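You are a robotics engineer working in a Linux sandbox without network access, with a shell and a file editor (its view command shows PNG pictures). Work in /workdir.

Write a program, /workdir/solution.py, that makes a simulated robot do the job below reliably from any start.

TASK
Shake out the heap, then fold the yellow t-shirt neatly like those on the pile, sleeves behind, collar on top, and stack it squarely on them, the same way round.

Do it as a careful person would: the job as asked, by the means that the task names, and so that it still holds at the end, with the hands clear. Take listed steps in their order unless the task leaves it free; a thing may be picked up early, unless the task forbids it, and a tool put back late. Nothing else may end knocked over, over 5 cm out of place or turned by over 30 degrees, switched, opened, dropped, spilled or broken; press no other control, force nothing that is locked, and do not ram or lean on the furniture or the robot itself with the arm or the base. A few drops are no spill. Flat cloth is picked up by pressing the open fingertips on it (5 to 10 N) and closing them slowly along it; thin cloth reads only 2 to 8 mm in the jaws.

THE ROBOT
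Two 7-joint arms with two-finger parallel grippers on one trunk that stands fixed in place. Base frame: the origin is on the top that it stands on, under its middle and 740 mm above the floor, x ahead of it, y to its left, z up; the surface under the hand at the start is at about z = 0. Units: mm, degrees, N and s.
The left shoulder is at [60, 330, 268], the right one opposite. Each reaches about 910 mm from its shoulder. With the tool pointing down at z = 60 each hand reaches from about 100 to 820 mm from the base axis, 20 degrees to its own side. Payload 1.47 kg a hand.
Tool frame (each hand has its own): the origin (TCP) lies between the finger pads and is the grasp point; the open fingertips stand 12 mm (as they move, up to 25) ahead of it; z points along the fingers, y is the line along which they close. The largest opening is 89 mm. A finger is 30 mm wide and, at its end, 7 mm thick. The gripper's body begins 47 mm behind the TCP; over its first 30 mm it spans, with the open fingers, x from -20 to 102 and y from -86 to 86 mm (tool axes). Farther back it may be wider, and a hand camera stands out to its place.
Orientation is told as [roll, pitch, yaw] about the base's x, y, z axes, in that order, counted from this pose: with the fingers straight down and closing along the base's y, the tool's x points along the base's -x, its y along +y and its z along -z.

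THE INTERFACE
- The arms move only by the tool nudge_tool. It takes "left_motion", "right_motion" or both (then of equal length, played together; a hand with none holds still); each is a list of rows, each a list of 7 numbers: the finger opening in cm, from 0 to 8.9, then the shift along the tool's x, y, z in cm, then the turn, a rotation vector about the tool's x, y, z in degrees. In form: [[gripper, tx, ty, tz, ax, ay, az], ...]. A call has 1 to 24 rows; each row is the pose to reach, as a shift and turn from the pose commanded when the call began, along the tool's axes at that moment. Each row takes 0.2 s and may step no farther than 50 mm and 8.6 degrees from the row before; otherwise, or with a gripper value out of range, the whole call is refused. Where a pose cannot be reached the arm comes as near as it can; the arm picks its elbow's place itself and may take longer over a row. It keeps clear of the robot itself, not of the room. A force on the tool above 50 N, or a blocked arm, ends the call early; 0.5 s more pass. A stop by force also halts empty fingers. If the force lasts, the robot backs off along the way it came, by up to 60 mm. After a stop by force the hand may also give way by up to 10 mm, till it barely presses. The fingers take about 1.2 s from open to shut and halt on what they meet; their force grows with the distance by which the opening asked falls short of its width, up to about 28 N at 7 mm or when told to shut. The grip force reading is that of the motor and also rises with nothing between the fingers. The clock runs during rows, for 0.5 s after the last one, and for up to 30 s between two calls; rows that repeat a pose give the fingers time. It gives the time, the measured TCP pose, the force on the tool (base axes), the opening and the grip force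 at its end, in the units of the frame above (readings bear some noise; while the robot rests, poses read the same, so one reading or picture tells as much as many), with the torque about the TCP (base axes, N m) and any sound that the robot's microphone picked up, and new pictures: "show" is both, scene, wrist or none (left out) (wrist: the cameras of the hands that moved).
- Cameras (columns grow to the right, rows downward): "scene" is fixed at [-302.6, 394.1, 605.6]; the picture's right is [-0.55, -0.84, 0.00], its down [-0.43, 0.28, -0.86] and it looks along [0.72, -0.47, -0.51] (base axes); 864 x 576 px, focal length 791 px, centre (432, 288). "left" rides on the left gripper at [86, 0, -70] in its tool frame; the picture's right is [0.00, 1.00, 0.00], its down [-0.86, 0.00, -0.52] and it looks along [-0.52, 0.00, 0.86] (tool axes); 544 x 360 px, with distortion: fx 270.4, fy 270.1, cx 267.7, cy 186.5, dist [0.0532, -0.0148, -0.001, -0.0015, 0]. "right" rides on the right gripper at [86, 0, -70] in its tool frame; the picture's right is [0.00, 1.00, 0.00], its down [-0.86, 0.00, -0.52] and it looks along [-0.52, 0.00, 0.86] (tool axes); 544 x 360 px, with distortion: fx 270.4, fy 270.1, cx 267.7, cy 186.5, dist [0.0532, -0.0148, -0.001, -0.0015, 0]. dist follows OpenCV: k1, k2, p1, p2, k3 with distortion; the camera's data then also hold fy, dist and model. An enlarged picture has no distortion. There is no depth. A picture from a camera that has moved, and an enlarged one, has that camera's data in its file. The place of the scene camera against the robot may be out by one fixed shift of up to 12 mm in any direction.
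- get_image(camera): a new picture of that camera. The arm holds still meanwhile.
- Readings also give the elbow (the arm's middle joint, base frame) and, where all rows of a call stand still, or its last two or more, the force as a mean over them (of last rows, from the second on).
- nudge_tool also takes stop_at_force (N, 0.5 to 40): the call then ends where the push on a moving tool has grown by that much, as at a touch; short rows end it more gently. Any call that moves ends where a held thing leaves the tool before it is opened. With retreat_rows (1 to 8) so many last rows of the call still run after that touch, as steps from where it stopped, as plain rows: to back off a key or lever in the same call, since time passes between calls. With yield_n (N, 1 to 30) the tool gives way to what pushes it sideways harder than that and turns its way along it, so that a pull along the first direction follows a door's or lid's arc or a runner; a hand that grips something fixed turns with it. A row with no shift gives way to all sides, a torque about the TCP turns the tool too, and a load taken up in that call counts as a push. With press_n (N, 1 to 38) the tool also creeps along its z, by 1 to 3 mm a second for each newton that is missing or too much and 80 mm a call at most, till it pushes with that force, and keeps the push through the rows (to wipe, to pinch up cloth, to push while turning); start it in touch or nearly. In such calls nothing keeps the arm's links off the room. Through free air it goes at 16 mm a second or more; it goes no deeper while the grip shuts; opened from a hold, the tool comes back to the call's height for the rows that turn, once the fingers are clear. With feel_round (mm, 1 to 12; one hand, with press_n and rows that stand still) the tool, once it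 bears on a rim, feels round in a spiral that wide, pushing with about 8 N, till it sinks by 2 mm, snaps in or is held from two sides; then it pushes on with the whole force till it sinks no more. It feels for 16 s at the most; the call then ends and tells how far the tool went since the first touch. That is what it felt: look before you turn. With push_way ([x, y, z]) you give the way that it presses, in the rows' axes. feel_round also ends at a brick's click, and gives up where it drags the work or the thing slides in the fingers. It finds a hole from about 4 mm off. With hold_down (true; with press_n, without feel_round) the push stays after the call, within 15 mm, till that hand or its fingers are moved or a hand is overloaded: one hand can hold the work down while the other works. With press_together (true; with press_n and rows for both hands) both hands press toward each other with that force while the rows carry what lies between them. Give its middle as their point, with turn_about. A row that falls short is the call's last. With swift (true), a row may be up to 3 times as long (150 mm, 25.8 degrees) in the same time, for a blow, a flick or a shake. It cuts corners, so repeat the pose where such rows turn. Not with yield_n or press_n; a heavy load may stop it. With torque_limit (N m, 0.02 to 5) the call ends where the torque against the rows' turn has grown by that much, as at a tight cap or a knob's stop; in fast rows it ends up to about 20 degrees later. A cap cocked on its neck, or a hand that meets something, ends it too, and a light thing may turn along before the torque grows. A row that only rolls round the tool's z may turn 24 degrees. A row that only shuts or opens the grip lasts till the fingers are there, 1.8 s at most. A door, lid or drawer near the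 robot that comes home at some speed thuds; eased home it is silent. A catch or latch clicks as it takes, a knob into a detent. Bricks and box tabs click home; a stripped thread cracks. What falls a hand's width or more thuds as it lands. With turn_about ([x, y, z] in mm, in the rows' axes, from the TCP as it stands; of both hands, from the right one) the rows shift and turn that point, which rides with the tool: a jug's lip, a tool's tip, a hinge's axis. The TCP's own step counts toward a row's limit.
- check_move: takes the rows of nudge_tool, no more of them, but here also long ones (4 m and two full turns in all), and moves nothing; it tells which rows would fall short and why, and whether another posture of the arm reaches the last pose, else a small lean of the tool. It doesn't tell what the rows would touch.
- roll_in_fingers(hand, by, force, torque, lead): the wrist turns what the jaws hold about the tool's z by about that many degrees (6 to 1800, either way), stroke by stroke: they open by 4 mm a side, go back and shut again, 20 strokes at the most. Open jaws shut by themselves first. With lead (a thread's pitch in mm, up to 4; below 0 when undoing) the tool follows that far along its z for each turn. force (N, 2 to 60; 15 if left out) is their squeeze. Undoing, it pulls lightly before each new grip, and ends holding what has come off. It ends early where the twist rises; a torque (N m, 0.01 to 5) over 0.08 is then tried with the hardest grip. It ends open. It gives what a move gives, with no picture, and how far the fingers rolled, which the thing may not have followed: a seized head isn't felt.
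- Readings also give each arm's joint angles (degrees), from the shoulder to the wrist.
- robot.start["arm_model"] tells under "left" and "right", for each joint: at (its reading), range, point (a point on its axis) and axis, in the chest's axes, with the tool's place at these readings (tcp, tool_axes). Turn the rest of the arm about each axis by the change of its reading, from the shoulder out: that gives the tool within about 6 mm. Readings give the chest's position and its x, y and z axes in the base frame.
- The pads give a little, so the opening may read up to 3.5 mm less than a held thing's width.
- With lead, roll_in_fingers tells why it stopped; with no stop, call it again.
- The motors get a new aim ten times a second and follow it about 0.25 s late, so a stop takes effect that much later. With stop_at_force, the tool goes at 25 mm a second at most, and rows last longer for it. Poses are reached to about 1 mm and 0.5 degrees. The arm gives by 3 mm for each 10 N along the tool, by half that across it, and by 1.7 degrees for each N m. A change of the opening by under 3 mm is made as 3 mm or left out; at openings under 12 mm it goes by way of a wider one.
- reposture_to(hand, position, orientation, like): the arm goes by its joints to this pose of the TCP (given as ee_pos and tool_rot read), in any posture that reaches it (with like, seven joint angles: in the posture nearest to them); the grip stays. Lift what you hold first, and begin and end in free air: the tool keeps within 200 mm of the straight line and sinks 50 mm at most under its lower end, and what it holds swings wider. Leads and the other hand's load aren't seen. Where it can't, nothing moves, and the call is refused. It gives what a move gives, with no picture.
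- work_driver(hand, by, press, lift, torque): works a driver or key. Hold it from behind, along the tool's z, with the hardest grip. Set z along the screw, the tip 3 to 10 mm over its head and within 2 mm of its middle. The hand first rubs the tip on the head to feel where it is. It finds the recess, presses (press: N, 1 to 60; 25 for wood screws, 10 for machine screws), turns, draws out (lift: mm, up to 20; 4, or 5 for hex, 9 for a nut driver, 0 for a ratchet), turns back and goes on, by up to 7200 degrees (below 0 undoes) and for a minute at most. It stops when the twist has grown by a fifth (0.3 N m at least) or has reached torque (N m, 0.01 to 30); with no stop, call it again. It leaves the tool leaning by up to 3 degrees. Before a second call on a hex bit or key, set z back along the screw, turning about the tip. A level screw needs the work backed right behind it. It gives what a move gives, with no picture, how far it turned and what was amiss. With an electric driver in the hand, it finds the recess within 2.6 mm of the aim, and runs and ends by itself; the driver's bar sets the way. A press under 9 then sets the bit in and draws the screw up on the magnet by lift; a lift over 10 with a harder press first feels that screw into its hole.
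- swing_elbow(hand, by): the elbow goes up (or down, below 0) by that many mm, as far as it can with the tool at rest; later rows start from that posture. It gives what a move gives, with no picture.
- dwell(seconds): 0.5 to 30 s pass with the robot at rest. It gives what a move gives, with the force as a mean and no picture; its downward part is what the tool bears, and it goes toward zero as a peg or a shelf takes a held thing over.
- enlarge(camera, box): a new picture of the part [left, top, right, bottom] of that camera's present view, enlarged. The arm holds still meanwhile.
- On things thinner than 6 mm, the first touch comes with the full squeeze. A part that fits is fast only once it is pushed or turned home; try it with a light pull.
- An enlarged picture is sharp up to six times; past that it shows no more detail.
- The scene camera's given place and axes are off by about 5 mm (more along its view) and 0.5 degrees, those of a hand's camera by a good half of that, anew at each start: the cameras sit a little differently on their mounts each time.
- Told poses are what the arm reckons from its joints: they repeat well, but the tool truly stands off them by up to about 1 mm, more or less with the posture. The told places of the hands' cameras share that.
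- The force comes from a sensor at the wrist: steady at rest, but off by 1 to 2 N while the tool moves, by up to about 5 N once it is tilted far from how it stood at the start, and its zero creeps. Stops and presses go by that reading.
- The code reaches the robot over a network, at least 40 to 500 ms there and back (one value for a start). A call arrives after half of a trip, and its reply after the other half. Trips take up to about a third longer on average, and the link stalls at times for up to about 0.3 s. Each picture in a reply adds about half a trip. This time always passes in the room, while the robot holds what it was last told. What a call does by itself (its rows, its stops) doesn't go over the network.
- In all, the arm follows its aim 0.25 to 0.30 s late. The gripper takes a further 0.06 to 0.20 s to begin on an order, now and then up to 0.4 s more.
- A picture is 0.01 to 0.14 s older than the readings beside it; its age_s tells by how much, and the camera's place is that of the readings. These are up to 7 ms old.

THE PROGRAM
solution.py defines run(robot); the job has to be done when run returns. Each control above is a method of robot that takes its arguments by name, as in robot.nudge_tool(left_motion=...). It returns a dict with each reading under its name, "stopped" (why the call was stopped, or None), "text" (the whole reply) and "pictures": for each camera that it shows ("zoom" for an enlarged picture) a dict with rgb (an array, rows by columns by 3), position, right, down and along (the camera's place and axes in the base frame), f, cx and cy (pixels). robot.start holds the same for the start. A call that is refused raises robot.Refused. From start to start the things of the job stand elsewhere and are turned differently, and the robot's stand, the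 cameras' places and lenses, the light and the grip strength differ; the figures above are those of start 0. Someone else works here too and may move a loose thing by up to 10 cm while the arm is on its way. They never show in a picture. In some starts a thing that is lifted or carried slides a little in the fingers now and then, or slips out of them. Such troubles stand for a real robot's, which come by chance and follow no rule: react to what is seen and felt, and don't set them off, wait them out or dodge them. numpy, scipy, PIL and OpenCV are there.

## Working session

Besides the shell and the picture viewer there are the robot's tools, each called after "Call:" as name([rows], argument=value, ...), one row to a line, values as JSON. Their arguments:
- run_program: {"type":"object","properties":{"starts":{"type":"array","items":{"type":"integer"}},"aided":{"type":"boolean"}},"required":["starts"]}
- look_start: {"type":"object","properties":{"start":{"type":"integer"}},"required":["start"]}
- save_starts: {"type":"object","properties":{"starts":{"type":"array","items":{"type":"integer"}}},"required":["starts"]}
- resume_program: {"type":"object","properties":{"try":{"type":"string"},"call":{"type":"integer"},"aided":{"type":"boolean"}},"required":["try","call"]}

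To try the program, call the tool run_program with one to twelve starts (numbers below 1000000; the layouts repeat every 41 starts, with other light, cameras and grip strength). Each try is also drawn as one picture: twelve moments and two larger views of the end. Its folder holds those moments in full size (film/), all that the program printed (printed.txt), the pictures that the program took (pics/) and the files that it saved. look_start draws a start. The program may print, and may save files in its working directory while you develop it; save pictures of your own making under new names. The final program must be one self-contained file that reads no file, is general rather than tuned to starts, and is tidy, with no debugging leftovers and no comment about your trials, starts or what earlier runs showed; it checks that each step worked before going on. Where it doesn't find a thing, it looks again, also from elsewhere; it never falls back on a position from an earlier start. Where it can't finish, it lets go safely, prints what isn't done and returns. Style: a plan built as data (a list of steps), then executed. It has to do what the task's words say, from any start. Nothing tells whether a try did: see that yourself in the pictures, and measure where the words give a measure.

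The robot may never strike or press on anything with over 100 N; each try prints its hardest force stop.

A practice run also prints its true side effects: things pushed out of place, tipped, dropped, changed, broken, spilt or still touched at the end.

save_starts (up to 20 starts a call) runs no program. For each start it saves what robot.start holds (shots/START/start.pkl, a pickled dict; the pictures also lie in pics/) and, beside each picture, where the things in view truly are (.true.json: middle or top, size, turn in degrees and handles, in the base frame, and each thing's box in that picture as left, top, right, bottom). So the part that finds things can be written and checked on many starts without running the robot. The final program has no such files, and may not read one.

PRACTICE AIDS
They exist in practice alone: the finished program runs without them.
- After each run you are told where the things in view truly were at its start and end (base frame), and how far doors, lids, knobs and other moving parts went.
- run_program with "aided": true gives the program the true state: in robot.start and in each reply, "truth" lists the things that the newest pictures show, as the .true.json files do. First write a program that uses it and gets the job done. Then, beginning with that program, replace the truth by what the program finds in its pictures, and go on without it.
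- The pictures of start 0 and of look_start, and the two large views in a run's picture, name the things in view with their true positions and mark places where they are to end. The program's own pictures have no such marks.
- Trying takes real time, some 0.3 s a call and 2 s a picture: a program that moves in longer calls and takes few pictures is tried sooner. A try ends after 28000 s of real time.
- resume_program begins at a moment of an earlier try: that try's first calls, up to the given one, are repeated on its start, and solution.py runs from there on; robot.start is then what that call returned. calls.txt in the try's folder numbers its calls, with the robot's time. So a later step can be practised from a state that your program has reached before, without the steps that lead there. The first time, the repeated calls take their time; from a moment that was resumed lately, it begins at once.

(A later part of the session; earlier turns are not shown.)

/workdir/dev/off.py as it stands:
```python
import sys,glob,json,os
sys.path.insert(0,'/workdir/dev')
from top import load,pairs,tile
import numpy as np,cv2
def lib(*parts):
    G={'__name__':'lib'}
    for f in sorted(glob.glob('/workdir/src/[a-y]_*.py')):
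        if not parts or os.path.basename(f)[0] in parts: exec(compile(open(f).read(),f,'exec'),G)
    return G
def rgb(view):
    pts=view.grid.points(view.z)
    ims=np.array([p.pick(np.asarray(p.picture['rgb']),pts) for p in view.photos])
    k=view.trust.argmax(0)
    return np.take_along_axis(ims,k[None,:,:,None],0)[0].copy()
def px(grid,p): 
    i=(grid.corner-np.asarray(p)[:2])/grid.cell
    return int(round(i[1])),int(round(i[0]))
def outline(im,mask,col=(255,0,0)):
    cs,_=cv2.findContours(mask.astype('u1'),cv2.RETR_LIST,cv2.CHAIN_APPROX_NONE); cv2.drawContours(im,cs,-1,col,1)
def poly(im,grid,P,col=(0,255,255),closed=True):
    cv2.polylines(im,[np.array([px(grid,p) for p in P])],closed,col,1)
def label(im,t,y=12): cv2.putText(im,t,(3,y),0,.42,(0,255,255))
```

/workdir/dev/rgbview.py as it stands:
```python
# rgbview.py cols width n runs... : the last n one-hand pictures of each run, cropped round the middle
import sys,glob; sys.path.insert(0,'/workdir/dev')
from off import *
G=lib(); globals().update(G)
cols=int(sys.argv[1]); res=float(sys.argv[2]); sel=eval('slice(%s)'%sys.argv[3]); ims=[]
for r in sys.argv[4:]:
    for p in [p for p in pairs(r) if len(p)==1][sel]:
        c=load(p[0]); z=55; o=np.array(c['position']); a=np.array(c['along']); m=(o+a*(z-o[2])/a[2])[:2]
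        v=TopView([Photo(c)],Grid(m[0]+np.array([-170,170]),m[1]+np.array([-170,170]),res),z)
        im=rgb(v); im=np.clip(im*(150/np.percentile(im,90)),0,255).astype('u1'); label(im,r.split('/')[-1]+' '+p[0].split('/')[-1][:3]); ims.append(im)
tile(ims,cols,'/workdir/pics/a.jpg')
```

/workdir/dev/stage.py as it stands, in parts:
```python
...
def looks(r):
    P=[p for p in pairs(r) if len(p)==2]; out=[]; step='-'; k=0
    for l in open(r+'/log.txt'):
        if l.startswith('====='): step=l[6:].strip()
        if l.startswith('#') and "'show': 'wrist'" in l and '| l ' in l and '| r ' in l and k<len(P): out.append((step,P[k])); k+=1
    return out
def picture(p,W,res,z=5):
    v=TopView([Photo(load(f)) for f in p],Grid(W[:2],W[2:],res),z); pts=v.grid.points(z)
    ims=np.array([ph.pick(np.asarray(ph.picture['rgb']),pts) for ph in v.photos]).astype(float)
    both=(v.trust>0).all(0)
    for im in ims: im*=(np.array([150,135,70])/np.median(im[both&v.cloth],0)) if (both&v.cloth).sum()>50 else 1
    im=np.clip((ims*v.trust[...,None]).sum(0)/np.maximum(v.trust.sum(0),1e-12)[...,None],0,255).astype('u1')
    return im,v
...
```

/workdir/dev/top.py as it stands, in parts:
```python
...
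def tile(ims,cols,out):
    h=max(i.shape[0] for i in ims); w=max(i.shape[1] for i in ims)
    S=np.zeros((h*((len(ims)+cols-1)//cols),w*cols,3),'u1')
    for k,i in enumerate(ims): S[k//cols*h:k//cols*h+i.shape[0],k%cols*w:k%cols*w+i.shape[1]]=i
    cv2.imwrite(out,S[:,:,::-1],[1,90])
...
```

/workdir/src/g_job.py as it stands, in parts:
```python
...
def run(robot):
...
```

Call:
run_program(starts=[7,5,21,1,6,13,20,8,10,11,28,27], aided=true)

```text
start 7: the program ran to its end; ended at 378 s after 164 calls; force stops 0; side effects: none; picture: runs/038_start7/film.png
truly, at the start (base frame, mm): yellow t-shirt middle [209.0, 48.0, 32.0], its own corners (two of the hem, then the upper outer ends) [[213.0, -31.0, 1.0], [204.0, 41.0, 1.0], [307.0, 98.0, 1.0], [132.0, -7.0, 1.0]], the middle of its top edge [231.0, 132.0, 5.0], 21% lying open; folded yellow t-shirt middle [279.0, 479.0, 31.0], turned -108.0 degrees
truly, at the end (base frame, mm): yellow t-shirt middle [242.0, 485.0, 55.0], its own corners (two of the hem, then the upper outer ends) [[327.0, 521.0, 45.0], [286.0, 405.0, 57.0], [260.0, 443.0, 59.0], [261.0, 502.0, 49.0]], the middle of its top edge [366.0, 460.0, 43.0], 29% lying open; folded yellow t-shirt middle [271.0, 470.0, 31.0], turned -109.0 degrees

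start 5: the program ran to its end; ended at 356 s after 158 calls; force stops 0; side effects: none; picture: runs/038_start5/film.png
truly, at the start (base frame, mm): yellow t-shirt middle [209.0, 48.0, 32.0], its own corners (two of the hem, then the upper outer ends) [[213.0, -31.0, 1.0], [204.0, 41.0, 1.0], [307.0, 97.0, 1.0], [132.0, -7.0, 1.0]], the middle of its top edge [231.0, 132.0, 5.0], 21% lying open
truly, at the end (base frame, mm): yellow t-shirt middle [323.0, 544.0, 56.0], its own corners (two of the hem, then the upper outer ends) [[368.0, 636.0, 43.0], [412.0, 557.0, 49.0], [361.0, 526.0, 57.0], [305.0, 596.0, 56.0]], the middle of its top edge [431.0, 591.0, 43.0], 28% lying open; folded yellow t-shirt middle [342.0, 555.0, 31.0], turned -59.0 degrees

start 21: the program ran to its end; ended at 356 s after 163 calls; force stops 0; side effects: none; picture: runs/038_start21/film.png
truly, at the start (base frame, mm): yellow t-shirt middle [209.0, 48.0, 32.0], its own corners (two of the hem, then the upper outer ends) [[213.0, -31.0, 1.0], [204.0, 41.0, 1.0], [307.0, 98.0, 1.0], [132.0, -7.0, 1.0]], the middle of its top edge [231.0, 132.0, 5.0], 21% lying open; folded yellow t-shirt middle [289.0, 501.0, 31.0], turned -117.0 degrees; folded yellow t-shirt middle [298.0, 505.0, 10.0], turned -120.0 degrees
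truly, at the end (base frame, mm): yellow t-shirt middle [273.0, 512.0, 55.0], its own corners (two of the hem, then the upper outer ends) [[367.0, 521.0, 52.0], [305.0, 416.0, 47.0], [278.0, 472.0, 52.0], [314.0, 531.0, 54.0]], the middle of its top edge [380.0, 444.0, 43.0], 30% lying open; folded yellow t-shirt middle [287.0, 500.0, 31.0], turned -117.0 degrees; folded yellow t-shirt middle [288.0, 502.0, 10.0], turned -118.0 degrees

start 1: the program ran to its end; ended at 354 s after 143 calls; force stops 0; side effects: none; picture: runs/038_start1/film.png
truly, at the start (base frame, mm): yellow t-shirt middle [209.0, 48.0, 32.0], its own corners (two of the hem, then the upper outer ends) [[213.0, -31.0, 1.0], [204.0, 41.0, 1.0], [307.0, 97.0, 1.0], [132.0, -7.0, 1.0]], the middle of its top edge [231.0, 132.0, 5.0], 21% lying open; folded yellow t-shirt middle [318.0, 484.0, 31.0], turned -64.0 degrees; folded yellow t-shirt middle [325.0, 489.0, 10.0], turned -66.0 degrees
truly, at the end (base frame, mm): yellow t-shirt middle [296.0, 472.0, 56.0], its own corners (two of the hem, then the upper outer ends) [[331.0, 559.0, 45.0], [387.0, 466.0, 49.0], [334.0, 457.0, 63.0], [279.0, 504.0, 53.0]], the middle of its top edge [407.0, 533.0, 43.0], 31% lying open

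start 6: the program ran to its end; ended at 324 s after 135 calls; force stops 0; side effects: none; picture: runs/038_start6/film.png
truly, at the start (base frame, mm): yellow t-shirt middle [227.0, 42.0, 32.0], its own corners (two of the hem, then the upper outer ends) [[223.0, 121.0, 1.0], [232.0, 49.0, 1.0], [129.0, -7.0, 1.0], [304.0, 97.0, 1.0]], the middle of its top edge [205.0, -42.0, 5.0], 20% lying open; folded yellow t-shirt middle [288.0, 511.0, 31.0], turned -63.0 degrees; folded yellow t-shirt middle [295.0, 516.0, 10.0], turned -66.0 degrees
truly, at the end (base frame, mm): yellow t-shirt middle [262.0, 491.0, 59.0], its own corners (two of the hem, then the upper outer ends) [[308.0, 578.0, 43.0], [347.0, 494.0, 51.0], [319.0, 487.0, 67.0], [239.0, 522.0, 68.0]], the middle of its top edge [373.0, 552.0, 43.0], 28% lying open; folded yellow t-shirt middle [286.0, 507.0, 31.0], turned -60.0 degrees
fold one side in: it has not come out right

start 13: the program ran to its end; ended at 342 s after 140 calls; force stops 0; side effects: none; picture: runs/038_start13/film.png
truly, at the start (base frame, mm): yellow t-shirt middle [227.0, 42.0, 32.0], its own corners (two of the hem, then the upper outer ends) [[223.0, 121.0, 1.0], [232.0, 49.0, 1.0], [129.0, -7.0, 1.0], [304.0, 97.0, 1.0]], the middle of its top edge [205.0, -42.0, 5.0], 20% lying open; folded yellow t-shirt middle [341.0, 509.0, 31.0], turned -112.0 degrees; folded yellow t-shirt middle [350.0, 513.0, 10.0], turned -115.0 degrees
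truly, at the end (base frame, mm): yellow t-shirt middle [330.0, 516.0, 57.0], its own corners (two of the hem, then the upper outer ends) [[415.0, 565.0, 51.0], [380.0, 411.0, 49.0], [355.0, 504.0, 54.0], [405.0, 530.0, 59.0]], the middle of its top edge [444.0, 457.0, 43.0], 33% lying open; folded yellow t-shirt middle [355.0, 501.0, 10.0], turned -111.0 degrees

start 20: the program ran to its end; ended at 287 s after 137 calls; force stops 0; side effects: none; picture: runs/038_start20/film.png
truly, at the start (base frame, mm): yellow t-shirt middle [227.0, 42.0, 32.0], its own corners (two of the hem, then the upper outer ends) [[223.0, 121.0, 1.0], [232.0, 49.0, 1.0], [129.0, -7.0, 1.0], [304.0, 97.0, 1.0]], the middle of its top edge [205.0, -42.0, 5.0], 20% lying open; folded yellow t-shirt middle [368.0, 482.0, 31.0], turned -85.0 degrees; folded yellow t-shirt middle [380.0, 490.0, 10.0], turned -87.0 degrees
truly, at the end (base frame, mm): yellow t-shirt middle [338.0, 480.0, 56.0], its own corners (two of the hem, then the upper outer ends) [[404.0, 546.0, 48.0], [429.0, 443.0, 51.0], [373.0, 472.0, 66.0], [348.0, 513.0, 49.0]], the middle of its top edge [452.0, 505.0, 43.0], 29% lying open; folded yellow t-shirt middle [363.0, 480.0, 31.0], turned -81.0 degrees; folded yellow t-shirt middle [375.0, 485.0, 10.0], turned -83.0 degrees

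start 8: the program ran to its end; ended at 342 s after 155 calls; force stops 0; side effects: none; picture: runs/038_start8/film.png
truly, at the start (base frame, mm): yellow t-shirt middle [241.0, 2.0, 32.0], its own corners (two of the hem, then the upper outer ends) [[237.0, 81.0, 1.0], [246.0, 9.0, 1.0], [143.0, -47.0, 1.0], [318.0, 57.0, 1.0]], the middle of its top edge [219.0, -82.0, 5.0], 21% lying open
truly, at the end (base frame, mm): yellow t-shirt middle [76.0, -511.0, 55.0], its own corners (two of the hem, then the upper outer ends) [[3.0, -546.0, 63.0], [-11.0, -487.0, 57.0], [61.0, -489.0, 57.0], [71.0, -554.0, 58.0]], the middle of its top edge [-31.0, -505.0, 43.0], 27% lying open; folded yellow t-shirt middle [69.0, -520.0, 31.0], turned 98.0 degrees; folded yellow t-shirt middle [62.0, -524.0, 10.0], turned 96.0 degrees

start 10: the program ran to its end; ended at 394 s after 156 calls; force stops 0; side effects: none; picture: runs/038_start10/film.png
truly, at the start (base frame, mm): yellow t-shirt middle [241.0, 2.0, 32.0], its own corners (two of the hem, then the upper outer ends) [[237.0, 81.0, 1.0], [246.0, 9.0, 1.0], [143.0, -47.0, 1.0], [318.0, 57.0, 1.0]], the middle of its top edge [219.0, -82.0, 5.0], 21% lying open
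truly, at the end (base frame, mm): yellow t-shirt middle [138.0, -581.0, 55.0], its own corners (two of the hem, then the upper outer ends) [[69.0, -662.0, 53.0], [63.0, -570.0, 57.0], [94.0, -536.0, 51.0], [119.0, -611.0, 55.0]], the middle of its top edge [30.0, -619.0, 43.0], 29% lying open; folded yellow t-shirt middle [132.0, -579.0, 31.0], turned 113.0 degrees; folded yellow t-shirt middle [127.0, -579.0, 10.0], turned 112.0 degrees

start 11: the program ran to its end; ended at 338 s after 150 calls; force stops 0; side effects: child tee is still touched; picture: runs/038_start11/film.png
truly, at the start (base frame, mm): yellow t-shirt middle [241.0, -48.0, 32.0], its own corners (two of the hem, then the upper outer ends) [[237.0, 31.0, 1.0], [246.0, -41.0, 1.0], [143.0, -97.0, 1.0], [318.0, 7.0, 1.0]], the middle of its top edge [219.0, -132.0, 5.0], 21% lying open
truly, at the end (base frame, mm): yellow t-shirt middle [134.0, -537.0, 54.0], its own corners (two of the hem, then the upper outer ends) [[11.0, -514.0, 53.0], [72.0, -431.0, 52.0], [139.0, -494.0, 59.0], [145.0, -623.0, 53.0]], the middle of its top edge [32.0, -515.0, 52.0], 30% lying open; folded yellow t-shirt middle [134.0, -535.0, 31.0], turned 63.0 degrees; folded yellow t-shirt middle [133.0, -534.0, 10.0], turned 62.0 degrees

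start 28: the program ran to its end; ended at 311 s after 127 calls; force stops 0; side effects: none; picture: runs/038_start28/film.png
truly, at the start (base frame, mm): yellow t-shirt middle [223.0, 8.0, 32.0], its own corners (two of the hem, then the upper outer ends) [[227.0, -71.0, 1.0], [218.0, 1.0, 1.0], [321.0, 57.0, 1.0], [146.0, -47.0, 1.0]], the middle of its top edge [245.0, 92.0, 5.0], 20% lying open
truly, at the end (base frame, mm): yellow t-shirt middle [110.0, -568.0, 54.0], its own corners (two of the hem, then the upper outer ends) [[64.0, -652.0, 58.0], [35.0, -577.0, 60.0], [82.0, -556.0, 55.0], [102.0, -597.0, 52.0]], the middle of its top edge [15.0, -628.0, 43.0], 29% lying open; folded yellow t-shirt middle [103.0, -570.0, 31.0], turned 125.0 degrees; folded yellow t-shirt middle [101.0, -569.0, 10.0], turned 123.0 degrees

start 27: the program ran to its end; ended at 411 s after 157 calls; force stops 0; side effects: none; picture: runs/038_start27/film.png
truly, at the start (base frame, mm): yellow t-shirt middle [241.0, 2.0, 32.0], its own corners (two of the hem, then the upper outer ends) [[237.0, 81.0, 1.0], [246.0, 9.0, 1.0], [143.0, -47.0, 1.0], [318.0, 57.0, 1.0]], the middle of its top edge [219.0, -82.0, 5.0], 21% lying open
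truly, at the end (base frame, mm): yellow t-shirt middle [136.0, -578.0, 55.0], its own corners (two of the hem, then the upper outer ends) [[83.0, -664.0, 49.0], [63.0, -584.0, 52.0], [95.0, -553.0, 50.0], [93.0, -585.0, 63.0]], the middle of its top edge [27.0, -617.0, 43.0], 29% lying open; folded yellow t-shirt middle [125.0, -580.0, 31.0], turned 113.0 degrees; folded yellow t-shirt middle [120.0, -580.0, 10.0], turned 111.0 degrees
```

```bash
cd /workdir; python dev/ends.py runs/038_*; grep -E "STACK|PACKET|PRINT|LEFT|HARDEST" runs/038_*/log.txt | cut -c10-150; python dev/rgbview.py 6 1.1 " -1,None" runs/038_*
```

```text
038_start1 packet [219.1, -12.7] -1.0 213.8 183.1
   stack collar end [[-93, -87], [-102, 100]] fold end [[108, -91], [111, 93]] neck [-109, 1] z43 top 78.0 low [-10, -3] -2
   push  collar end [[-93, -91], [-101, 97]] fold end [[111, -94], [113, 90]] neck [-110, -2] z43 top 77.0 low [-4, 5] -2
038_start10 packet [204.7, -0.8] 1.1 224.2 178.9
   stack collar end [[-102, -89], [-104, 91]] fold end [[102, -87], [105, 90]] neck [-105, 6] z43 top 76.0 low [-8, 4] -2
   push  collar end [[-108, -93], [-106, 88]] fold end [[99, -94], [106, 83]] neck [-110, 3] z43 top 75.0 low [-5, 2] -1
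038_start11 packet [225.8, 14.4] -1.9 207.7 186.3
   stack collar end [[-112, -88], [-94, 116]] fold end [[93, -84], [98, 93]] neck [-95, -29] z54 top 74.0 low [-18, 5] -1
   push  collar end [[-115, -88], [-92, 117]] fold end [[91, -83], [95, 92]] neck [-100, -28] z52 top 74.0 low [-1, 0] -1
038_start13 packet [217.5, 5.7] 1.7 215.9 187.5
   stack collar end [[-85, -94], [-86, 109]] fold end [[119, -97], [108, 105]] neck [-101, 14] z43 top 80.0 low [-4, -5] -3
   push  collar end [[-85, -98], [-84, 108]] fold end [[122, -100], [109, 98]] neck [-103, 11] z43 top 79.0 low [-4, 2] 0
038_start20 packet [220.7, -8.7] 2.0 210.2 180.9
   stack collar end [[-70, -96], [-92, 88]] fold end [[116, -91], [111, 94]] neck [-91, -11] z43 top 81.0 low [-11, -4] 357
   push  collar end [[-71, -97], [-90, 87]] fold end [[118, -94], [114, 91]] neck [-92, -11] z43 top 80.0 low [-13, -3] -2
038_start21 packet [219.6, -3.3] -2.8 207.5 178.4
   stack collar end [[-100, -89], [-102, 89]] fold end [[110, -88], [109, 84]] neck [-111, 9] z43 top 81.0 low [-5, -4] -3
   push  collar end [[-99, -91], [-100, 88]] fold end [[114, -91], [113, 80]] neck [-108, 8] z43 top 79.0 low [0, -2] -1
038_start27 packet [206.8, -8.6] 1.6 213.7 177.6
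   stack collar end [[-79, -103], [-104, 92]] fold end [[107, -83], [104, 94]] neck [-102, 9] z43 top 79.0 low [-8, 4] -3
   push  collar end [[-82, -107], [-108, 87]] fold end [[105, -89], [104, 88]] neck [-105, 4] z43 top 78.0 low [-5, 2] -2
038_start28 packet [202.6, -5.1] 0.7 222.9 185.9
   stack collar end [[-93, -99], [-106, 90]] fold end [[108, -92], [103, 93]] neck [-103, 7] z43 top 75.0 low [-7, 1] -2
   push  collar end [[-91, -101], [-108, 87]] fold end [[109, -91], [103, 93]] neck [-105, 3] z43 top 75.0 low [-1, 2] -2
038_start5 packet [216.2, 12.3] -0.6 207.9 172.5
   stack collar end [[-88, -69], [-83, 99]] fold end [[114, -81], [112, 92]] neck [-93, 20] z43 top 78.0 low [-9, -1] -2
   push  collar end [[-89, -74], [-85, 95]] fold end [[115, -89], [117, 85]] neck [-95, 15] z43 top 76.0 low [-2, 4] -1
038_start6 packet [219.4, 9.8] -5.1 217.8 168.4
   stack collar end [[230, 137], [41, 157]] fold end [[256, 308], [63, 340]] neck [254, 230] z2 top 56.0 low [-11, -2] -3
   push  collar end [[-84, -84], [-92, 84]] fold end [[116, -83], [111, 99]] neck [-98, 5] z43 top 84.0 low [-4, 5] -1
038_start7 packet [218.4, -5.0] -3.1 218.7 178.4
   stack collar end [[-76, -95], [-96, 77]] fold end [[128, -86], [121, 88]] neck [-93, -19] z43 top 80.0 low [-5, -2] 357
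   push  collar end [[-76, -98], [-97, 76]] fold end [[133, -86], [122, 87]] neck [-93, -21] z43 top 78.0 low [-3, 1] 0
038_start8 packet [219.6, 1.6] -0.7 208.9 173.7
   stack collar end [[-35, 154], [-224, 160]] fold end [[-238, 325], [-35, 331]] neck [-226, 262] z43 top 56.0 low [-6, -2] -3
   push  collar end [[-102, -70], [-99, 104]] fold end [[101, -86], [102, 96]] neck [-97, 29] z43 top 76.0 low [-7, -3] -2
start1/log.txt:PACKET True 213.8 183.1 94.9
start1/log.txt:PACKET True 212.8 183.5 95.2
start1/log.txt:STACK [356.1, 247.7] -178.1 233.7 191.1 over 14.7
start10/log.txt:PACKET True 224.2 178.9 95.2
start10/log.txt:PACKET True 223.5 178.6 95.3
start10/log.txt:STACK [322.2, -245.2] -5.7 218.6 181.9 over 11.5
start11/log.txt:PACKET True 207.7 186.3 94.6
start11/log.txt:PACKET True 207.0 186.2 94.8
start11/log.txt:STACK [340.6, -248.7] -6.5 218.3 202.6 over 23.7
start13/log.txt:PACKET True 215.9 187.5 93.3
start13/log.txt:PACKET True 216.0 186.6 93.6
start13/log.txt:STACK [350.6, 242.7] -178.7 240.7 205.9 over 21.9
start20/log.txt:PACKET True 210.2 180.9 94.9
start20/log.txt:PACKET True 211.1 181.1 94.6
start20/log.txt:STACK [352.6, 246.4] -177.1 226.7 186.9 over 12.9
start21/log.txt:PACKET True 207.5 178.4 97.3
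start21/log.txt:PACKET True 208.7 178.6 96.7
start21/log.txt:STACK [356.5, 248.4] -177.6 232.0 182.6 over 14.0
start27/log.txt:PACKET True 213.7 177.6 91.0
start27/log.txt:PACKET True 215.5 177.0 90.4
start27/log.txt:STACK [326.1, -248.8] -2.7 220.2 183.3 over 9.4
start28/log.txt:PACKET True 222.9 185.9 93.3
start28/log.txt:PACKET True 224.6 184.9 92.6
start28/log.txt:STACK [362.1, -251.9] -2.2 221.4 185.1 over 10.9
start5/log.txt:PACKET True 207.9 172.5 95.9
start5/log.txt:PACKET True 206.6 172.9 96.4
start5/log.txt:STACK [343.2, 244.7] 179.4 223.1 175.6 over 14.0
start6/log.txt:PRINT fold one side in: it has not come out right
start6/log.txt:LEFT False ['fold the other side in', 'fold it in half', 'push the pile near'] 5
start6/log.txt:PACKET True 217.8 168.4 94.0
start6/log.txt:PACKET True 216.4 168.4 94.8
start6/log.txt:STACK [346.3, 245.3] -174.5 227.5 166.5 over 15.9
start7/log.txt:PACKET True 218.7 178.4 94.0
start7/log.txt:PACKET True 220.6 178.0 93.4
start7/log.txt:STACK [339.9, 248.1] -174.7 233.7 179.6 over 22.0
start8/log.txt:PACKET True 208.9 173.7 94.0
start8/log.txt:PACKET True 212.0 174.2 92.9
start8/log.txt:STACK [359.0, -230.2] -0.9 213.8 186.1 over 22.0
```

View /workdir/pics/a.jpg

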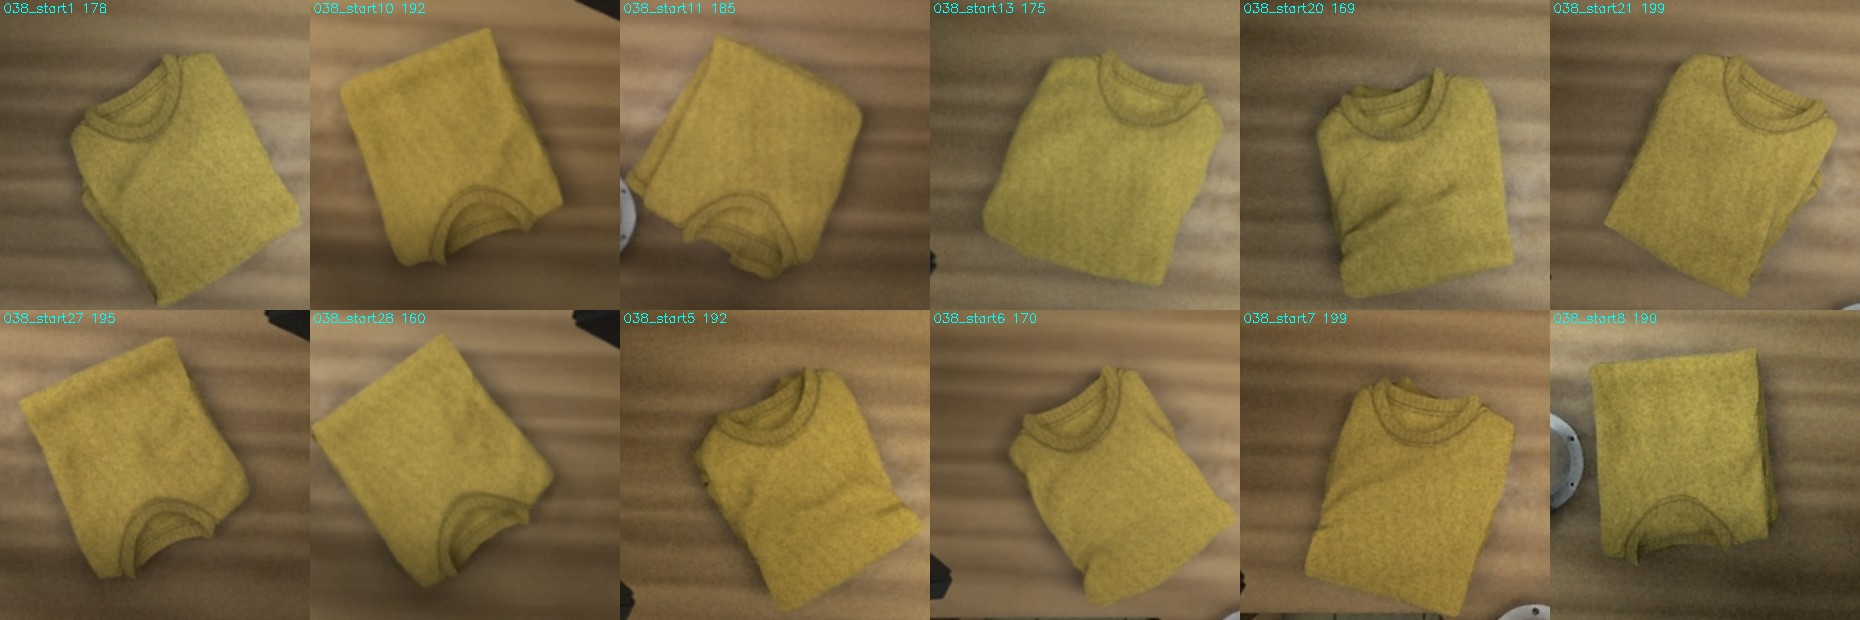

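```bash
cd /workdir && cat > dev/seq.py <<'EOF'
# seq.py res runs... : last look of turn, side 1, side 2, half per run (one row per run... two runs a row)
import sys; sys.path.insert(0,'/workdir/dev')
from stage import *
ims=[]; res=float(sys.argv[1])
for r in sys.argv[2:]:
    L=looks(r)
    for pat,W,z in (('turn|spread',(50,560,-230,230),4),('one side',(50,560,-230,230),8),('other side',(50,560,-130,130),10),('half',(50,560,-130,130),22)):
        p=[x for x in L if re.search(pat,x[0])][-1][1]
        im,v=picture(p,W,res,z); im=np.clip((im.astype(float)-40)*1.6,0,255).astype('u1'); label(im,r.split('/')[-1][4:]+' '+p[0].split('/')[-1][:3]); ims.append(im)
rows=[np.hstack(ims[k:k+4]) for k in range(0,len(ims),4)]
tile(rows,2,'/workdir/pics/a.jpg')
EOF
python dev/seq.py 1.6 runs/038_start{11,8,10,27,28}
```

```text
(no output)
```

View /workdir/pics/a.jpg

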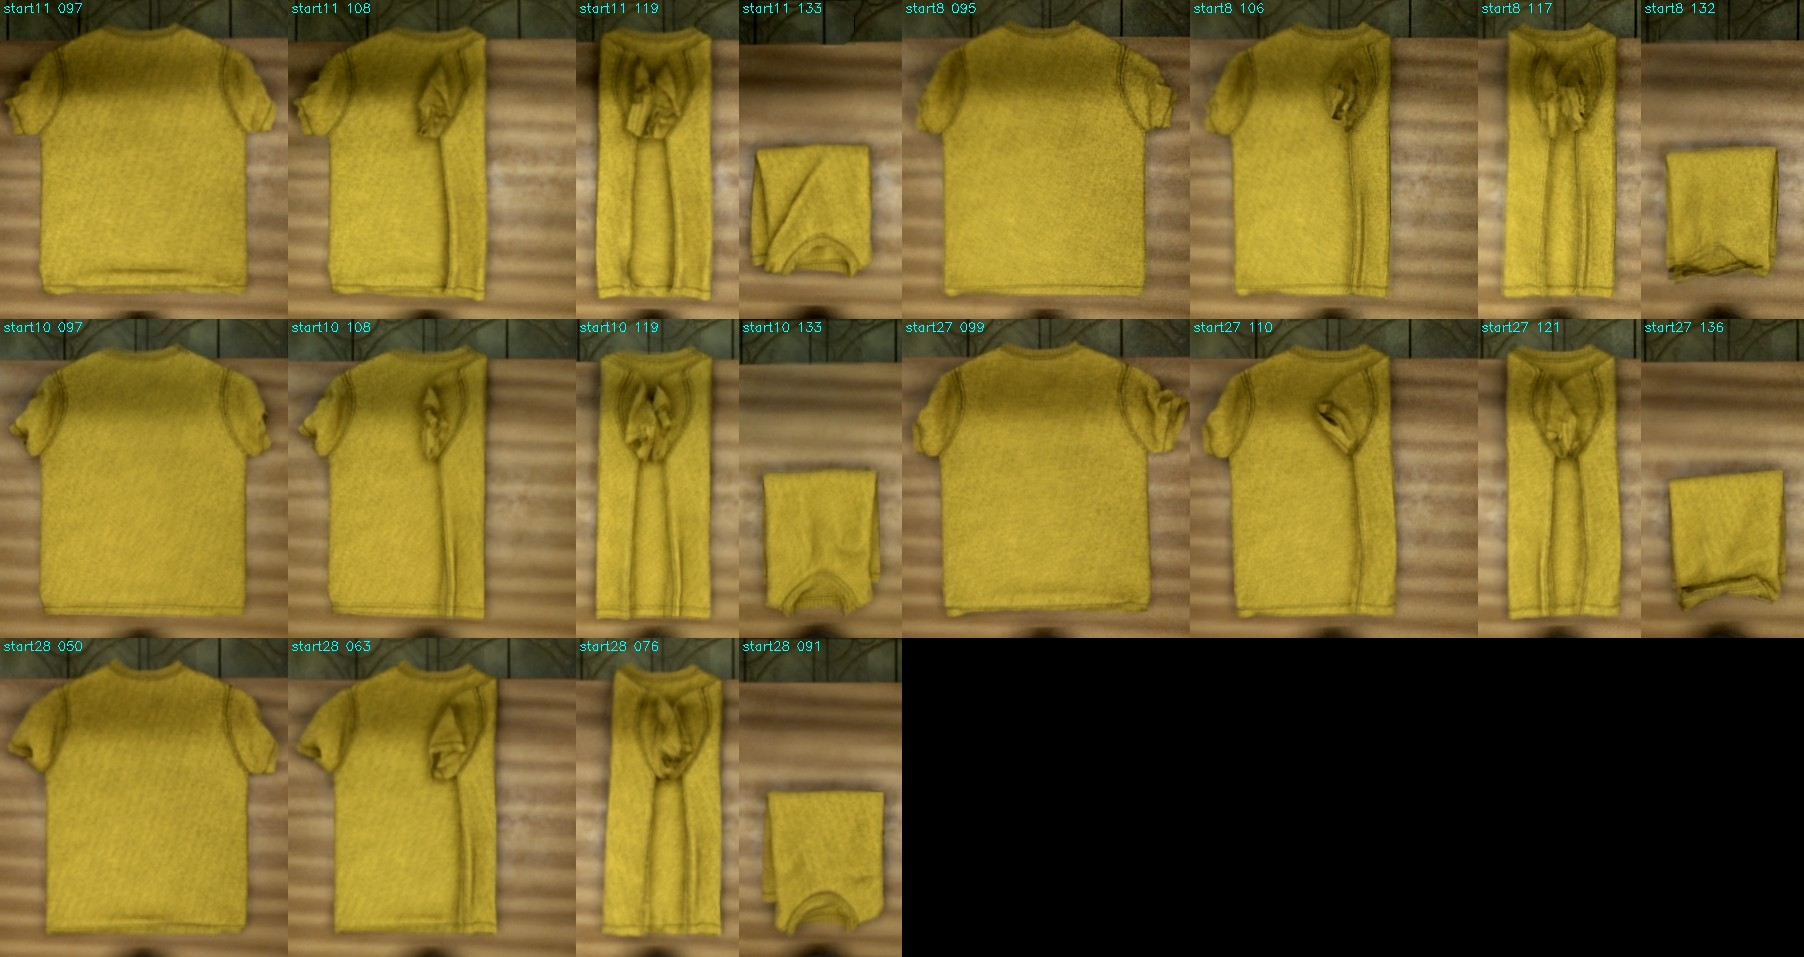

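```bash
cd /workdir && for s in 11 8 27 10 28; do echo "--- $s"; sed -n '/===== fold it in half/,/CHECK/p' runs/038_start$s/log.txt | grep -v "truth\|LOOK" | sed 's/ e-\?[0-9]* j[-0-9,]*//g' | cut -c1-230; done;  python dev/seq.py 1.6 runs/038_start{5,6,7,20,13,1}
```

```text
--- 11
===== fold it in half
    rooms [-35, 28] 0.1s
#95 [1159s t=210.1] nudge {'swift': True}  | l [408, 148, 323] [0, -9, 175] F[0.0, -0.2, 0.4] w39.6 | r [409, -149, 322] [-1, -9, -176] F[-0.2, 0.1, 0.4] w40.4
#96 [1162s t=213.1] nudge {'swift': True}  | l [500, 74, 117] [0, 0, -90] F[-0.1, 0.0, 0.9] w39.6 | r [498, -66, 116] [0, 0, 90] F[-0.2, 0.1, 0.5] w40.4
#97 [1165s t=214.4] nudge   | l [500, 75, 36] [0, 0, -90] F[0.1, -0.2, 0.6] w39.6 | r [498, -65, 37] [0, 0, 90] F[-0.2, 0.2, 0.3] w40.4
#98 [1180s t=216.2] nudge {'press_n': 7}  | l [480, 75, 30] [0, 0, -90] F[0.8, -0.1, 1.8] w2.8 | r [478, -66, 30] [0, 0, 90] F[0.7, 0.3, 3.1] w0.8
#99 [1227s t=219.7] nudge   | l [367, 75, 195] [0, 0, -90] F[0.3, -0.3, 0.4] w2.8 | r [365, -65, 193] [0, 0, 90] F[-0.2, 0.2, -0.1] w0.8
#100 [1270s t=223.0] nudge   | l [148, 77, 50] [0, 0, -90] F[0.0, 0.1, 0.9] w2.8 | r [149, -63, 51] [0, 0, 90] F[-0.1, 0.6, 0.8] w0.8
#101 [1287s t=224.7] nudge   | l [148, 77, 50] [0, 0, -90] F[0.0, -0.1, 0.5] w35.6 | r [148, -63, 51] [0, 0, 90] F[-0.2, 0.3, 0.5] w36.0
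#102 [1304s t=226.9] nudge   | l [114, 78, 136] [0, 0, -90] F[-0.1, -0.3, 0.4] w35.6 | r [114, -62, 137] [0, 0, 90] F[-0.3, 0.1, 0.3] w36.0
    rooms [-33, 27] 0.0s
#104 [1308s t=230.4] nudge {'swift': True}  | l [254, 136, 217] [1, 0, 94] F[0.0, -0.3, 0.7] w88.8 | r [254, -132, 216] [-2, 0, -94] F[-0.4, 0.3, 0.2] w88.8
#105 [1312s t=233.4] nudge {'show': 'wrist', 'swift': True}  | l [330, 111, 440] [0, 26, 0] F[0.6, -0.1, 0.2] w88.8 | r [330, -110, 441] [0, 26, 0] F[-0.4, 0.2, 0.1] w88.8
#106 [1314s t=235.9] repos {'like': [71, -4, -40, 84, 13, 120, -144]}  | l [330, 111, 440] [0, 26, 0] F[0.2, -0.3, 0.6] w88.8
#107 [1315s t=238.3] repos {'like': [71, -4, -40, 84, 13, 120, -144]}  | r [330, -110, 441] [0, 26, 0] F[-0.4, 0.4, 0.2] w88.8
BLOCK [225.8, 14.4] -1.9 207.7 186.3
CHECK fold it in half ok
--- 8
===== fold it in half
    rooms [-34, 28] 0.1s
#94 [1137s t=204.9] nudge {'swift': True}  | l [407, 148, 323] [1, -9, 175] F[0.1, 0.0, -0.6] w40.5 | r [407, -150, 322] [-1, -9, -176] F[0.2, 0.0, 0.1] w39.1
#95 [1140s t=207.9] nudge {'swift': True}  | l [504, 67, 117] [0, 0, -91] F[-0.1, 0.1, 0.2] w40.5 | r [500, -74, 117] [0, 0, 89] F[0.2, -0.1, 0.1] w39.1
#96 [1145s t=209.3] nudge   | l [503, 66, 36] [0, 0, -91] F[0.3, -0.2, 0.1] w40.5 | r [499, -74, 36] [0, 0, 90] F[0.3, -0.2, 0.1] w39.1
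#97 [1158s t=211.1] nudge {'press_n': 7}  | l [484, 66, 30] [0, 0, -91] F[0.7, 0.6, 4.6] w4.4 | r [479, -74, 30] [0, 0, 90] F[-0.1, 0.4, 2.1] w2.5
#98 [1184s t=214.3] nudge   | l [366, 68, 192] [0, 0, -90] F[-0.3, -0.3, -0.1] w4.0 | r [364, -73, 189] [0, 0, 89] F[0.4, -0.1, -0.1] w2.5
#99 [1212s t=217.5] nudge   | l [154, 69, 51] [0, 0, -91] F[0.1, -0.3, 1.7] w4.0 | r [156, -71, 51] [0, 0, 90] F[0.3, 0.1, 0.8] w2.5
#100 [1226s t=218.8] nudge   | l [154, 69, 50] [0, 0, -91] F[0.1, 0.1, 0.2] w35.9 | r [156, -71, 51] [0, 0, 90] F[0.4, -0.3, 0.3] w35.1
#101 [1241s t=221.1] nudge   | l [119, 70, 135] [0, 0, -91] F[0.1, 0.2, -0.2] w35.9 | r [120, -72, 136] [0, 0, 90] F[0.2, -0.3, -0.1] w35.1
    rooms [-33, 28] 0.1s
#103 [1246s t=224.5] nudge {'swift': True}  | l [255, 134, 217] [1, 0, 94] F[0.1, 0.2, 0.0] w88.7 | r [257, -135, 216] [-2, 0, -94] F[0.4, -0.7, 0.0] w88.7
#104 [1251s t=227.5] nudge {'show': 'wrist', 'swift': True}  | l [330, 110, 440] [0, 26, 0] F[0.3, 0.3, -1.6] w88.7 | r [330, -110, 440] [0, 26, 0] F[0.2, -0.2, -0.1] w88.7
#105 [1253s t=229.9] repos {'like': [71, -3, -40, 84, 13, 120, -144]}  | l [330, 110, 440] [0, 26, 0] F[0.4, 0.1, -1.3] w88.7
#106 [1255s t=232.2] repos {'like': [71, -4, -40, 84, 13, 120, -144]}  | r [330, -110, 440] [0, 26, 0] F[0.1, -0.2, 0.0] w88.7
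BLOCK [219.6, 1.6] -0.7 208.9 173.7
CHECK fold it in half ok
--- 27
===== fold it in half
    rooms [-35, 30] 0.1s
#96 [1281s t=244.6] nudge {'swift': True}  | l [408, 148, 323] [1, -9, 176] F[-0.3, 0.1, -0.4] w39.9 | r [408, -149, 323] [-1, -9, -175] F[0.0, 0.0, 0.1] w39.9
#97 [1284s t=247.9] nudge {'swift': True}  | l [499, 69, 117] [0, 0, -89] F[-0.3, 0.4, -0.5] w39.9 | r [497, -72, 117] [0, 0, 91] F[-0.1, 0.1, 0.1] w39.9
#98 [1288s t=249.5] nudge   | l [500, 69, 36] [0, 0, -89] F[-0.1, 0.4, -0.2] w39.9 | r [495, -71, 36] [0, 0, 91] F[-0.1, -0.1, 0.6] w39.9
#99 [1306s t=251.7] nudge {'press_n': 7}  | l [481, 67, 29] [0, 0, -89] F[-0.4, 0.7, 5.3] w3.6 | r [476, -70, 30] [-1, 0, 91] F[0.5, -0.2, 6.2] w2.1
#100 [1337s t=255.6] nudge   | l [364, 66, 195] [0, 0, -89] F[-0.2, 0.0, -0.5] w3.6 | r [366, -74, 189] [0, 0, 91] F[-0.2, 0.4, -0.2] w2.1
#101 [1363s t=259.3] nudge   | l [147, 63, 51] [0, 0, -89] F[-0.1, 0.3, 0.5] w3.6 | r [156, -76, 51] [0, 0, 91] F[-0.2, 0.1, 1.1] w2.1
#102 [1380s t=261.3] nudge   | l [147, 63, 50] [0, 0, -89] F[-0.3, 0.3, -0.1] w35.7 | r [156, -76, 51] [0, 0, 91] F[-0.2, 0.0, 0.3] w36.0
#103 [1399s t=263.9] nudge   | l [113, 63, 136] [0, 0, -89] F[-0.3, 0.2, -0.8] w35.7 | r [121, -77, 136] [0, 0, 91] F[0.0, -0.1, 0.0] w36.0
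    rooms [-34, 27] 0.0s
#105 [1404s t=268.0] nudge {'swift': True}  | l [254, 133, 216] [1, 0, 95] F[-0.6, 0.1, -0.7] w88.8 | r [258, -137, 216] [-1, 0, -94] F[-0.3, 0.0, 0.0] w88.8
#106 [1408s t=271.5] nudge {'show': 'wrist', 'swift': True}  | l [330, 110, 441] [0, 26, 0] F[-0.2, 0.3, -0.6] w88.8 | r [328, -109, 440] [0, 26, 0] F[-0.1, 0.3, -0.1] w88.8
#107 [1411s t=274.6] repos {'like': [71, -3, -40, 84, 13, 120, -144]}  | l [329, 109, 440] [0, 26, 0] F[-0.5, 0.4, -0.5] w88.8
#108 [1413s t=277.2] repos {'like': [71, -4, -39, 85, 13, 120, -144]}  | r [328, -109, 440] [0, 26, 0] F[-0.2, 0.3, 0.4] w88.8
BLOCK [206.8, -8.6] 1.6 213.7 177.6
CHECK fold it in half ok
--- 10
===== fold it in half
    rooms [-34, 27] 0.1s
#95 [1236s t=233.5] nudge {'swift': True}  | l [408, 148, 323] [1, -9, 175] F[0.2, 0.2, 0.2] w39.4 | r [407, -150, 323] [-1, -9, -176] F[-0.6, 0.2, 0.5] w40.1
#96 [1239s t=236.8] nudge {'swift': True}  | l [492, 73, 116] [0, 0, -91] F[0.2, -0.2, -0.1] w39.4 | r [494, -68, 116] [0, 0, 89] F[0.2, 0.2, 0.3] w40.1
#97 [1244s t=238.4] nudge   | l [493, 73, 36] [0, 0, -91] F[0.1, -0.1, 0.1] w39.4 | r [494, -67, 36] [0, 0, 90] F[-0.5, 0.2, 0.5] w40.1
#98 [1262s t=240.5] nudge {'press_n': 7}  | l [475, 72, 31] [0, 0, -91] F[1.0, -0.3, 5.6] w3.7 | r [475, -67, 30] [0, 0, 90] F[0.7, 1.1, 3.9] w3.7
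#99 [1300s t=244.3] nudge   | l [365, 75, 190] [0, 0, -91] F[0.2, -0.9, -0.2] w3.7 | r [365, -65, 192] [0, 0, 89] F[-0.4, 0.9, 0.5] w3.1
#100 [1331s t=247.9] nudge   | l [156, 77, 50] [0, 0, -91] F[0.2, -0.5, 0.9] w3.7 | r [150, -62, 51] [0, 0, 89] F[-0.3, 0.9, 1.7] w3.1
#101 [1347s t=249.6] nudge   | l [156, 77, 50] [0, 0, -91] F[0.1, 0.0, 0.2] w35.7 | r [150, -62, 51] [0, 0, 89] F[-0.5, 0.3, 1.0] w36.4
#102 [1364s t=252.1] nudge   | l [121, 77, 135] [0, 0, -91] F[0.1, 0.0, -0.1] w35.7 | r [115, -62, 136] [0, 0, 89] F[-0.3, 0.3, 0.3] w36.4
    rooms [-34, 27] 0.0s
#104 [1369s t=256.1] nudge {'swift': True}  | l [257, 137, 216] [1, 0, 94] F[0.4, 0.0, 0.0] w88.7 | r [254, -132, 216] [-1, 0, -95] F[-0.3, -0.1, 0.2] w88.4
#105 [1373s t=259.3] nudge {'show': 'wrist', 'swift': True}  | l [330, 110, 440] [0, 26, 0] F[0.1, 0.0, 0.0] w88.7 | r [330, -110, 440] [0, 26, 0] F[-0.4, 0.0, 0.7] w88.4
#106 [1375s t=262.2] repos {'like': [71, -3, -40, 84, 13, 120, -145]}  | l [331, 110, 440] [0, 26, 0] F[0.0, -0.3, 0.0] w88.7
#107 [1378s t=264.9] repos {'like': [71, -3, -40, 84, 13, 120, -144]}  | r [330, -109, 440] [0, 26, 0] F[-0.2, 0.1, 0.6] w88.4
BLOCK [204.7, -0.8] 1.1 224.2 178.9
CHECK fold it in half ok
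--- 28
===== fold it in half
    rooms [-34, 28] 0.1s
#60 [633s t=135.9] nudge {'swift': True}  | l [408, 150, 323] [1, -9, 175] F[-0.5, 0.1, 0.2] w40.0 | r [407, -148, 323] [-1, -9, -176] F[-0.6, -0.2, 0.1] w39.7
#61 [636s t=139.3] nudge {'swift': True}  | l [502, 54, 117] [0, 0, -91] F[-0.4, 0.1, -0.2] w40.0 | r [490, -85, 117] [0, 0, 89] F[-0.1, 0.1, 0.1] w39.7
#62 [639s t=140.7] nudge   | l [503, 55, 36] [0, 0, -91] F[-0.3, 0.3, 0.3] w40.0 | r [490, -85, 36] [0, 0, 89] F[0.0, 0.1, 0.2] w39.7
#63 [656s t=142.7] nudge {'press_n': 7}  | l [484, 55, 29] [0, 0, -91] F[0.7, 0.2, 5.2] w4.3 | r [472, -84, 30] [0, 0, 89] F[1.3, 0.3, 6.0] w3.7
#64 [688s t=146.4] nudge   | l [367, 58, 195] [0, 0, -91] F[-0.3, -0.3, 0.0] w4.0 | r [361, -83, 186] [0, 0, 89] F[-0.1, 0.4, -0.2] w3.1
#65 [713s t=149.8] nudge   | l [150, 63, 50] [0, 0, -91] F[0.1, -0.3, 1.2] w4.0 | r [158, -79, 52] [0, 0, 89] F[-0.1, 0.8, 0.5] w3.1
#66 [729s t=151.4] nudge   | l [150, 63, 50] [0, 0, -92] F[-0.6, 0.1, 0.3] w36.0 | r [158, -79, 52] [0, 0, 89] F[-0.3, 0.4, 0.0] w36.3
#67 [746s t=153.9] nudge   | l [116, 64, 135] [0, 0, -91] F[-0.3, 0.1, 0.0] w36.0 | r [123, -78, 136] [0, 0, 89] F[0.0, 0.7, -0.3] w36.3
    rooms [-32, 29] 0.0s
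#69 [751s t=157.5] nudge {'swift': True}  | l [255, 132, 216] [1, 0, 94] F[-0.4, -0.1, 0.3] w88.3 | r [258, -138, 217] [-1, 0, -95] F[-0.1, 0.7, 0.0] w88.7
#70 [754s t=160.8] nudge {'show': 'wrist', 'swift': True}  | l [330, 109, 440] [0, 26, 0] F[-0.6, 0.1, 0.0] w88.3 | r [330, -110, 440] [0, 26, 0] F[0.1, 0.3, 0.3] w88.7
#71 [756s t=163.5] repos {'like': [71, -3, -40, 84, 13, 120, -144]}  | l [330, 109, 440] [0, 26, 0] F[-1.3, 0.8, 0.6] w88.3
#72 [758s t=166.0] repos {'like': [71, -3, -40, 84, 13, 120, -144]}  | r [330, -109, 440] [0, 26, 0] F[-0.4, 0.3, -0.2] w88.7
BLOCK [202.6, -5.1] 0.7 222.9 185.9
CHECK fold it in half ok
```

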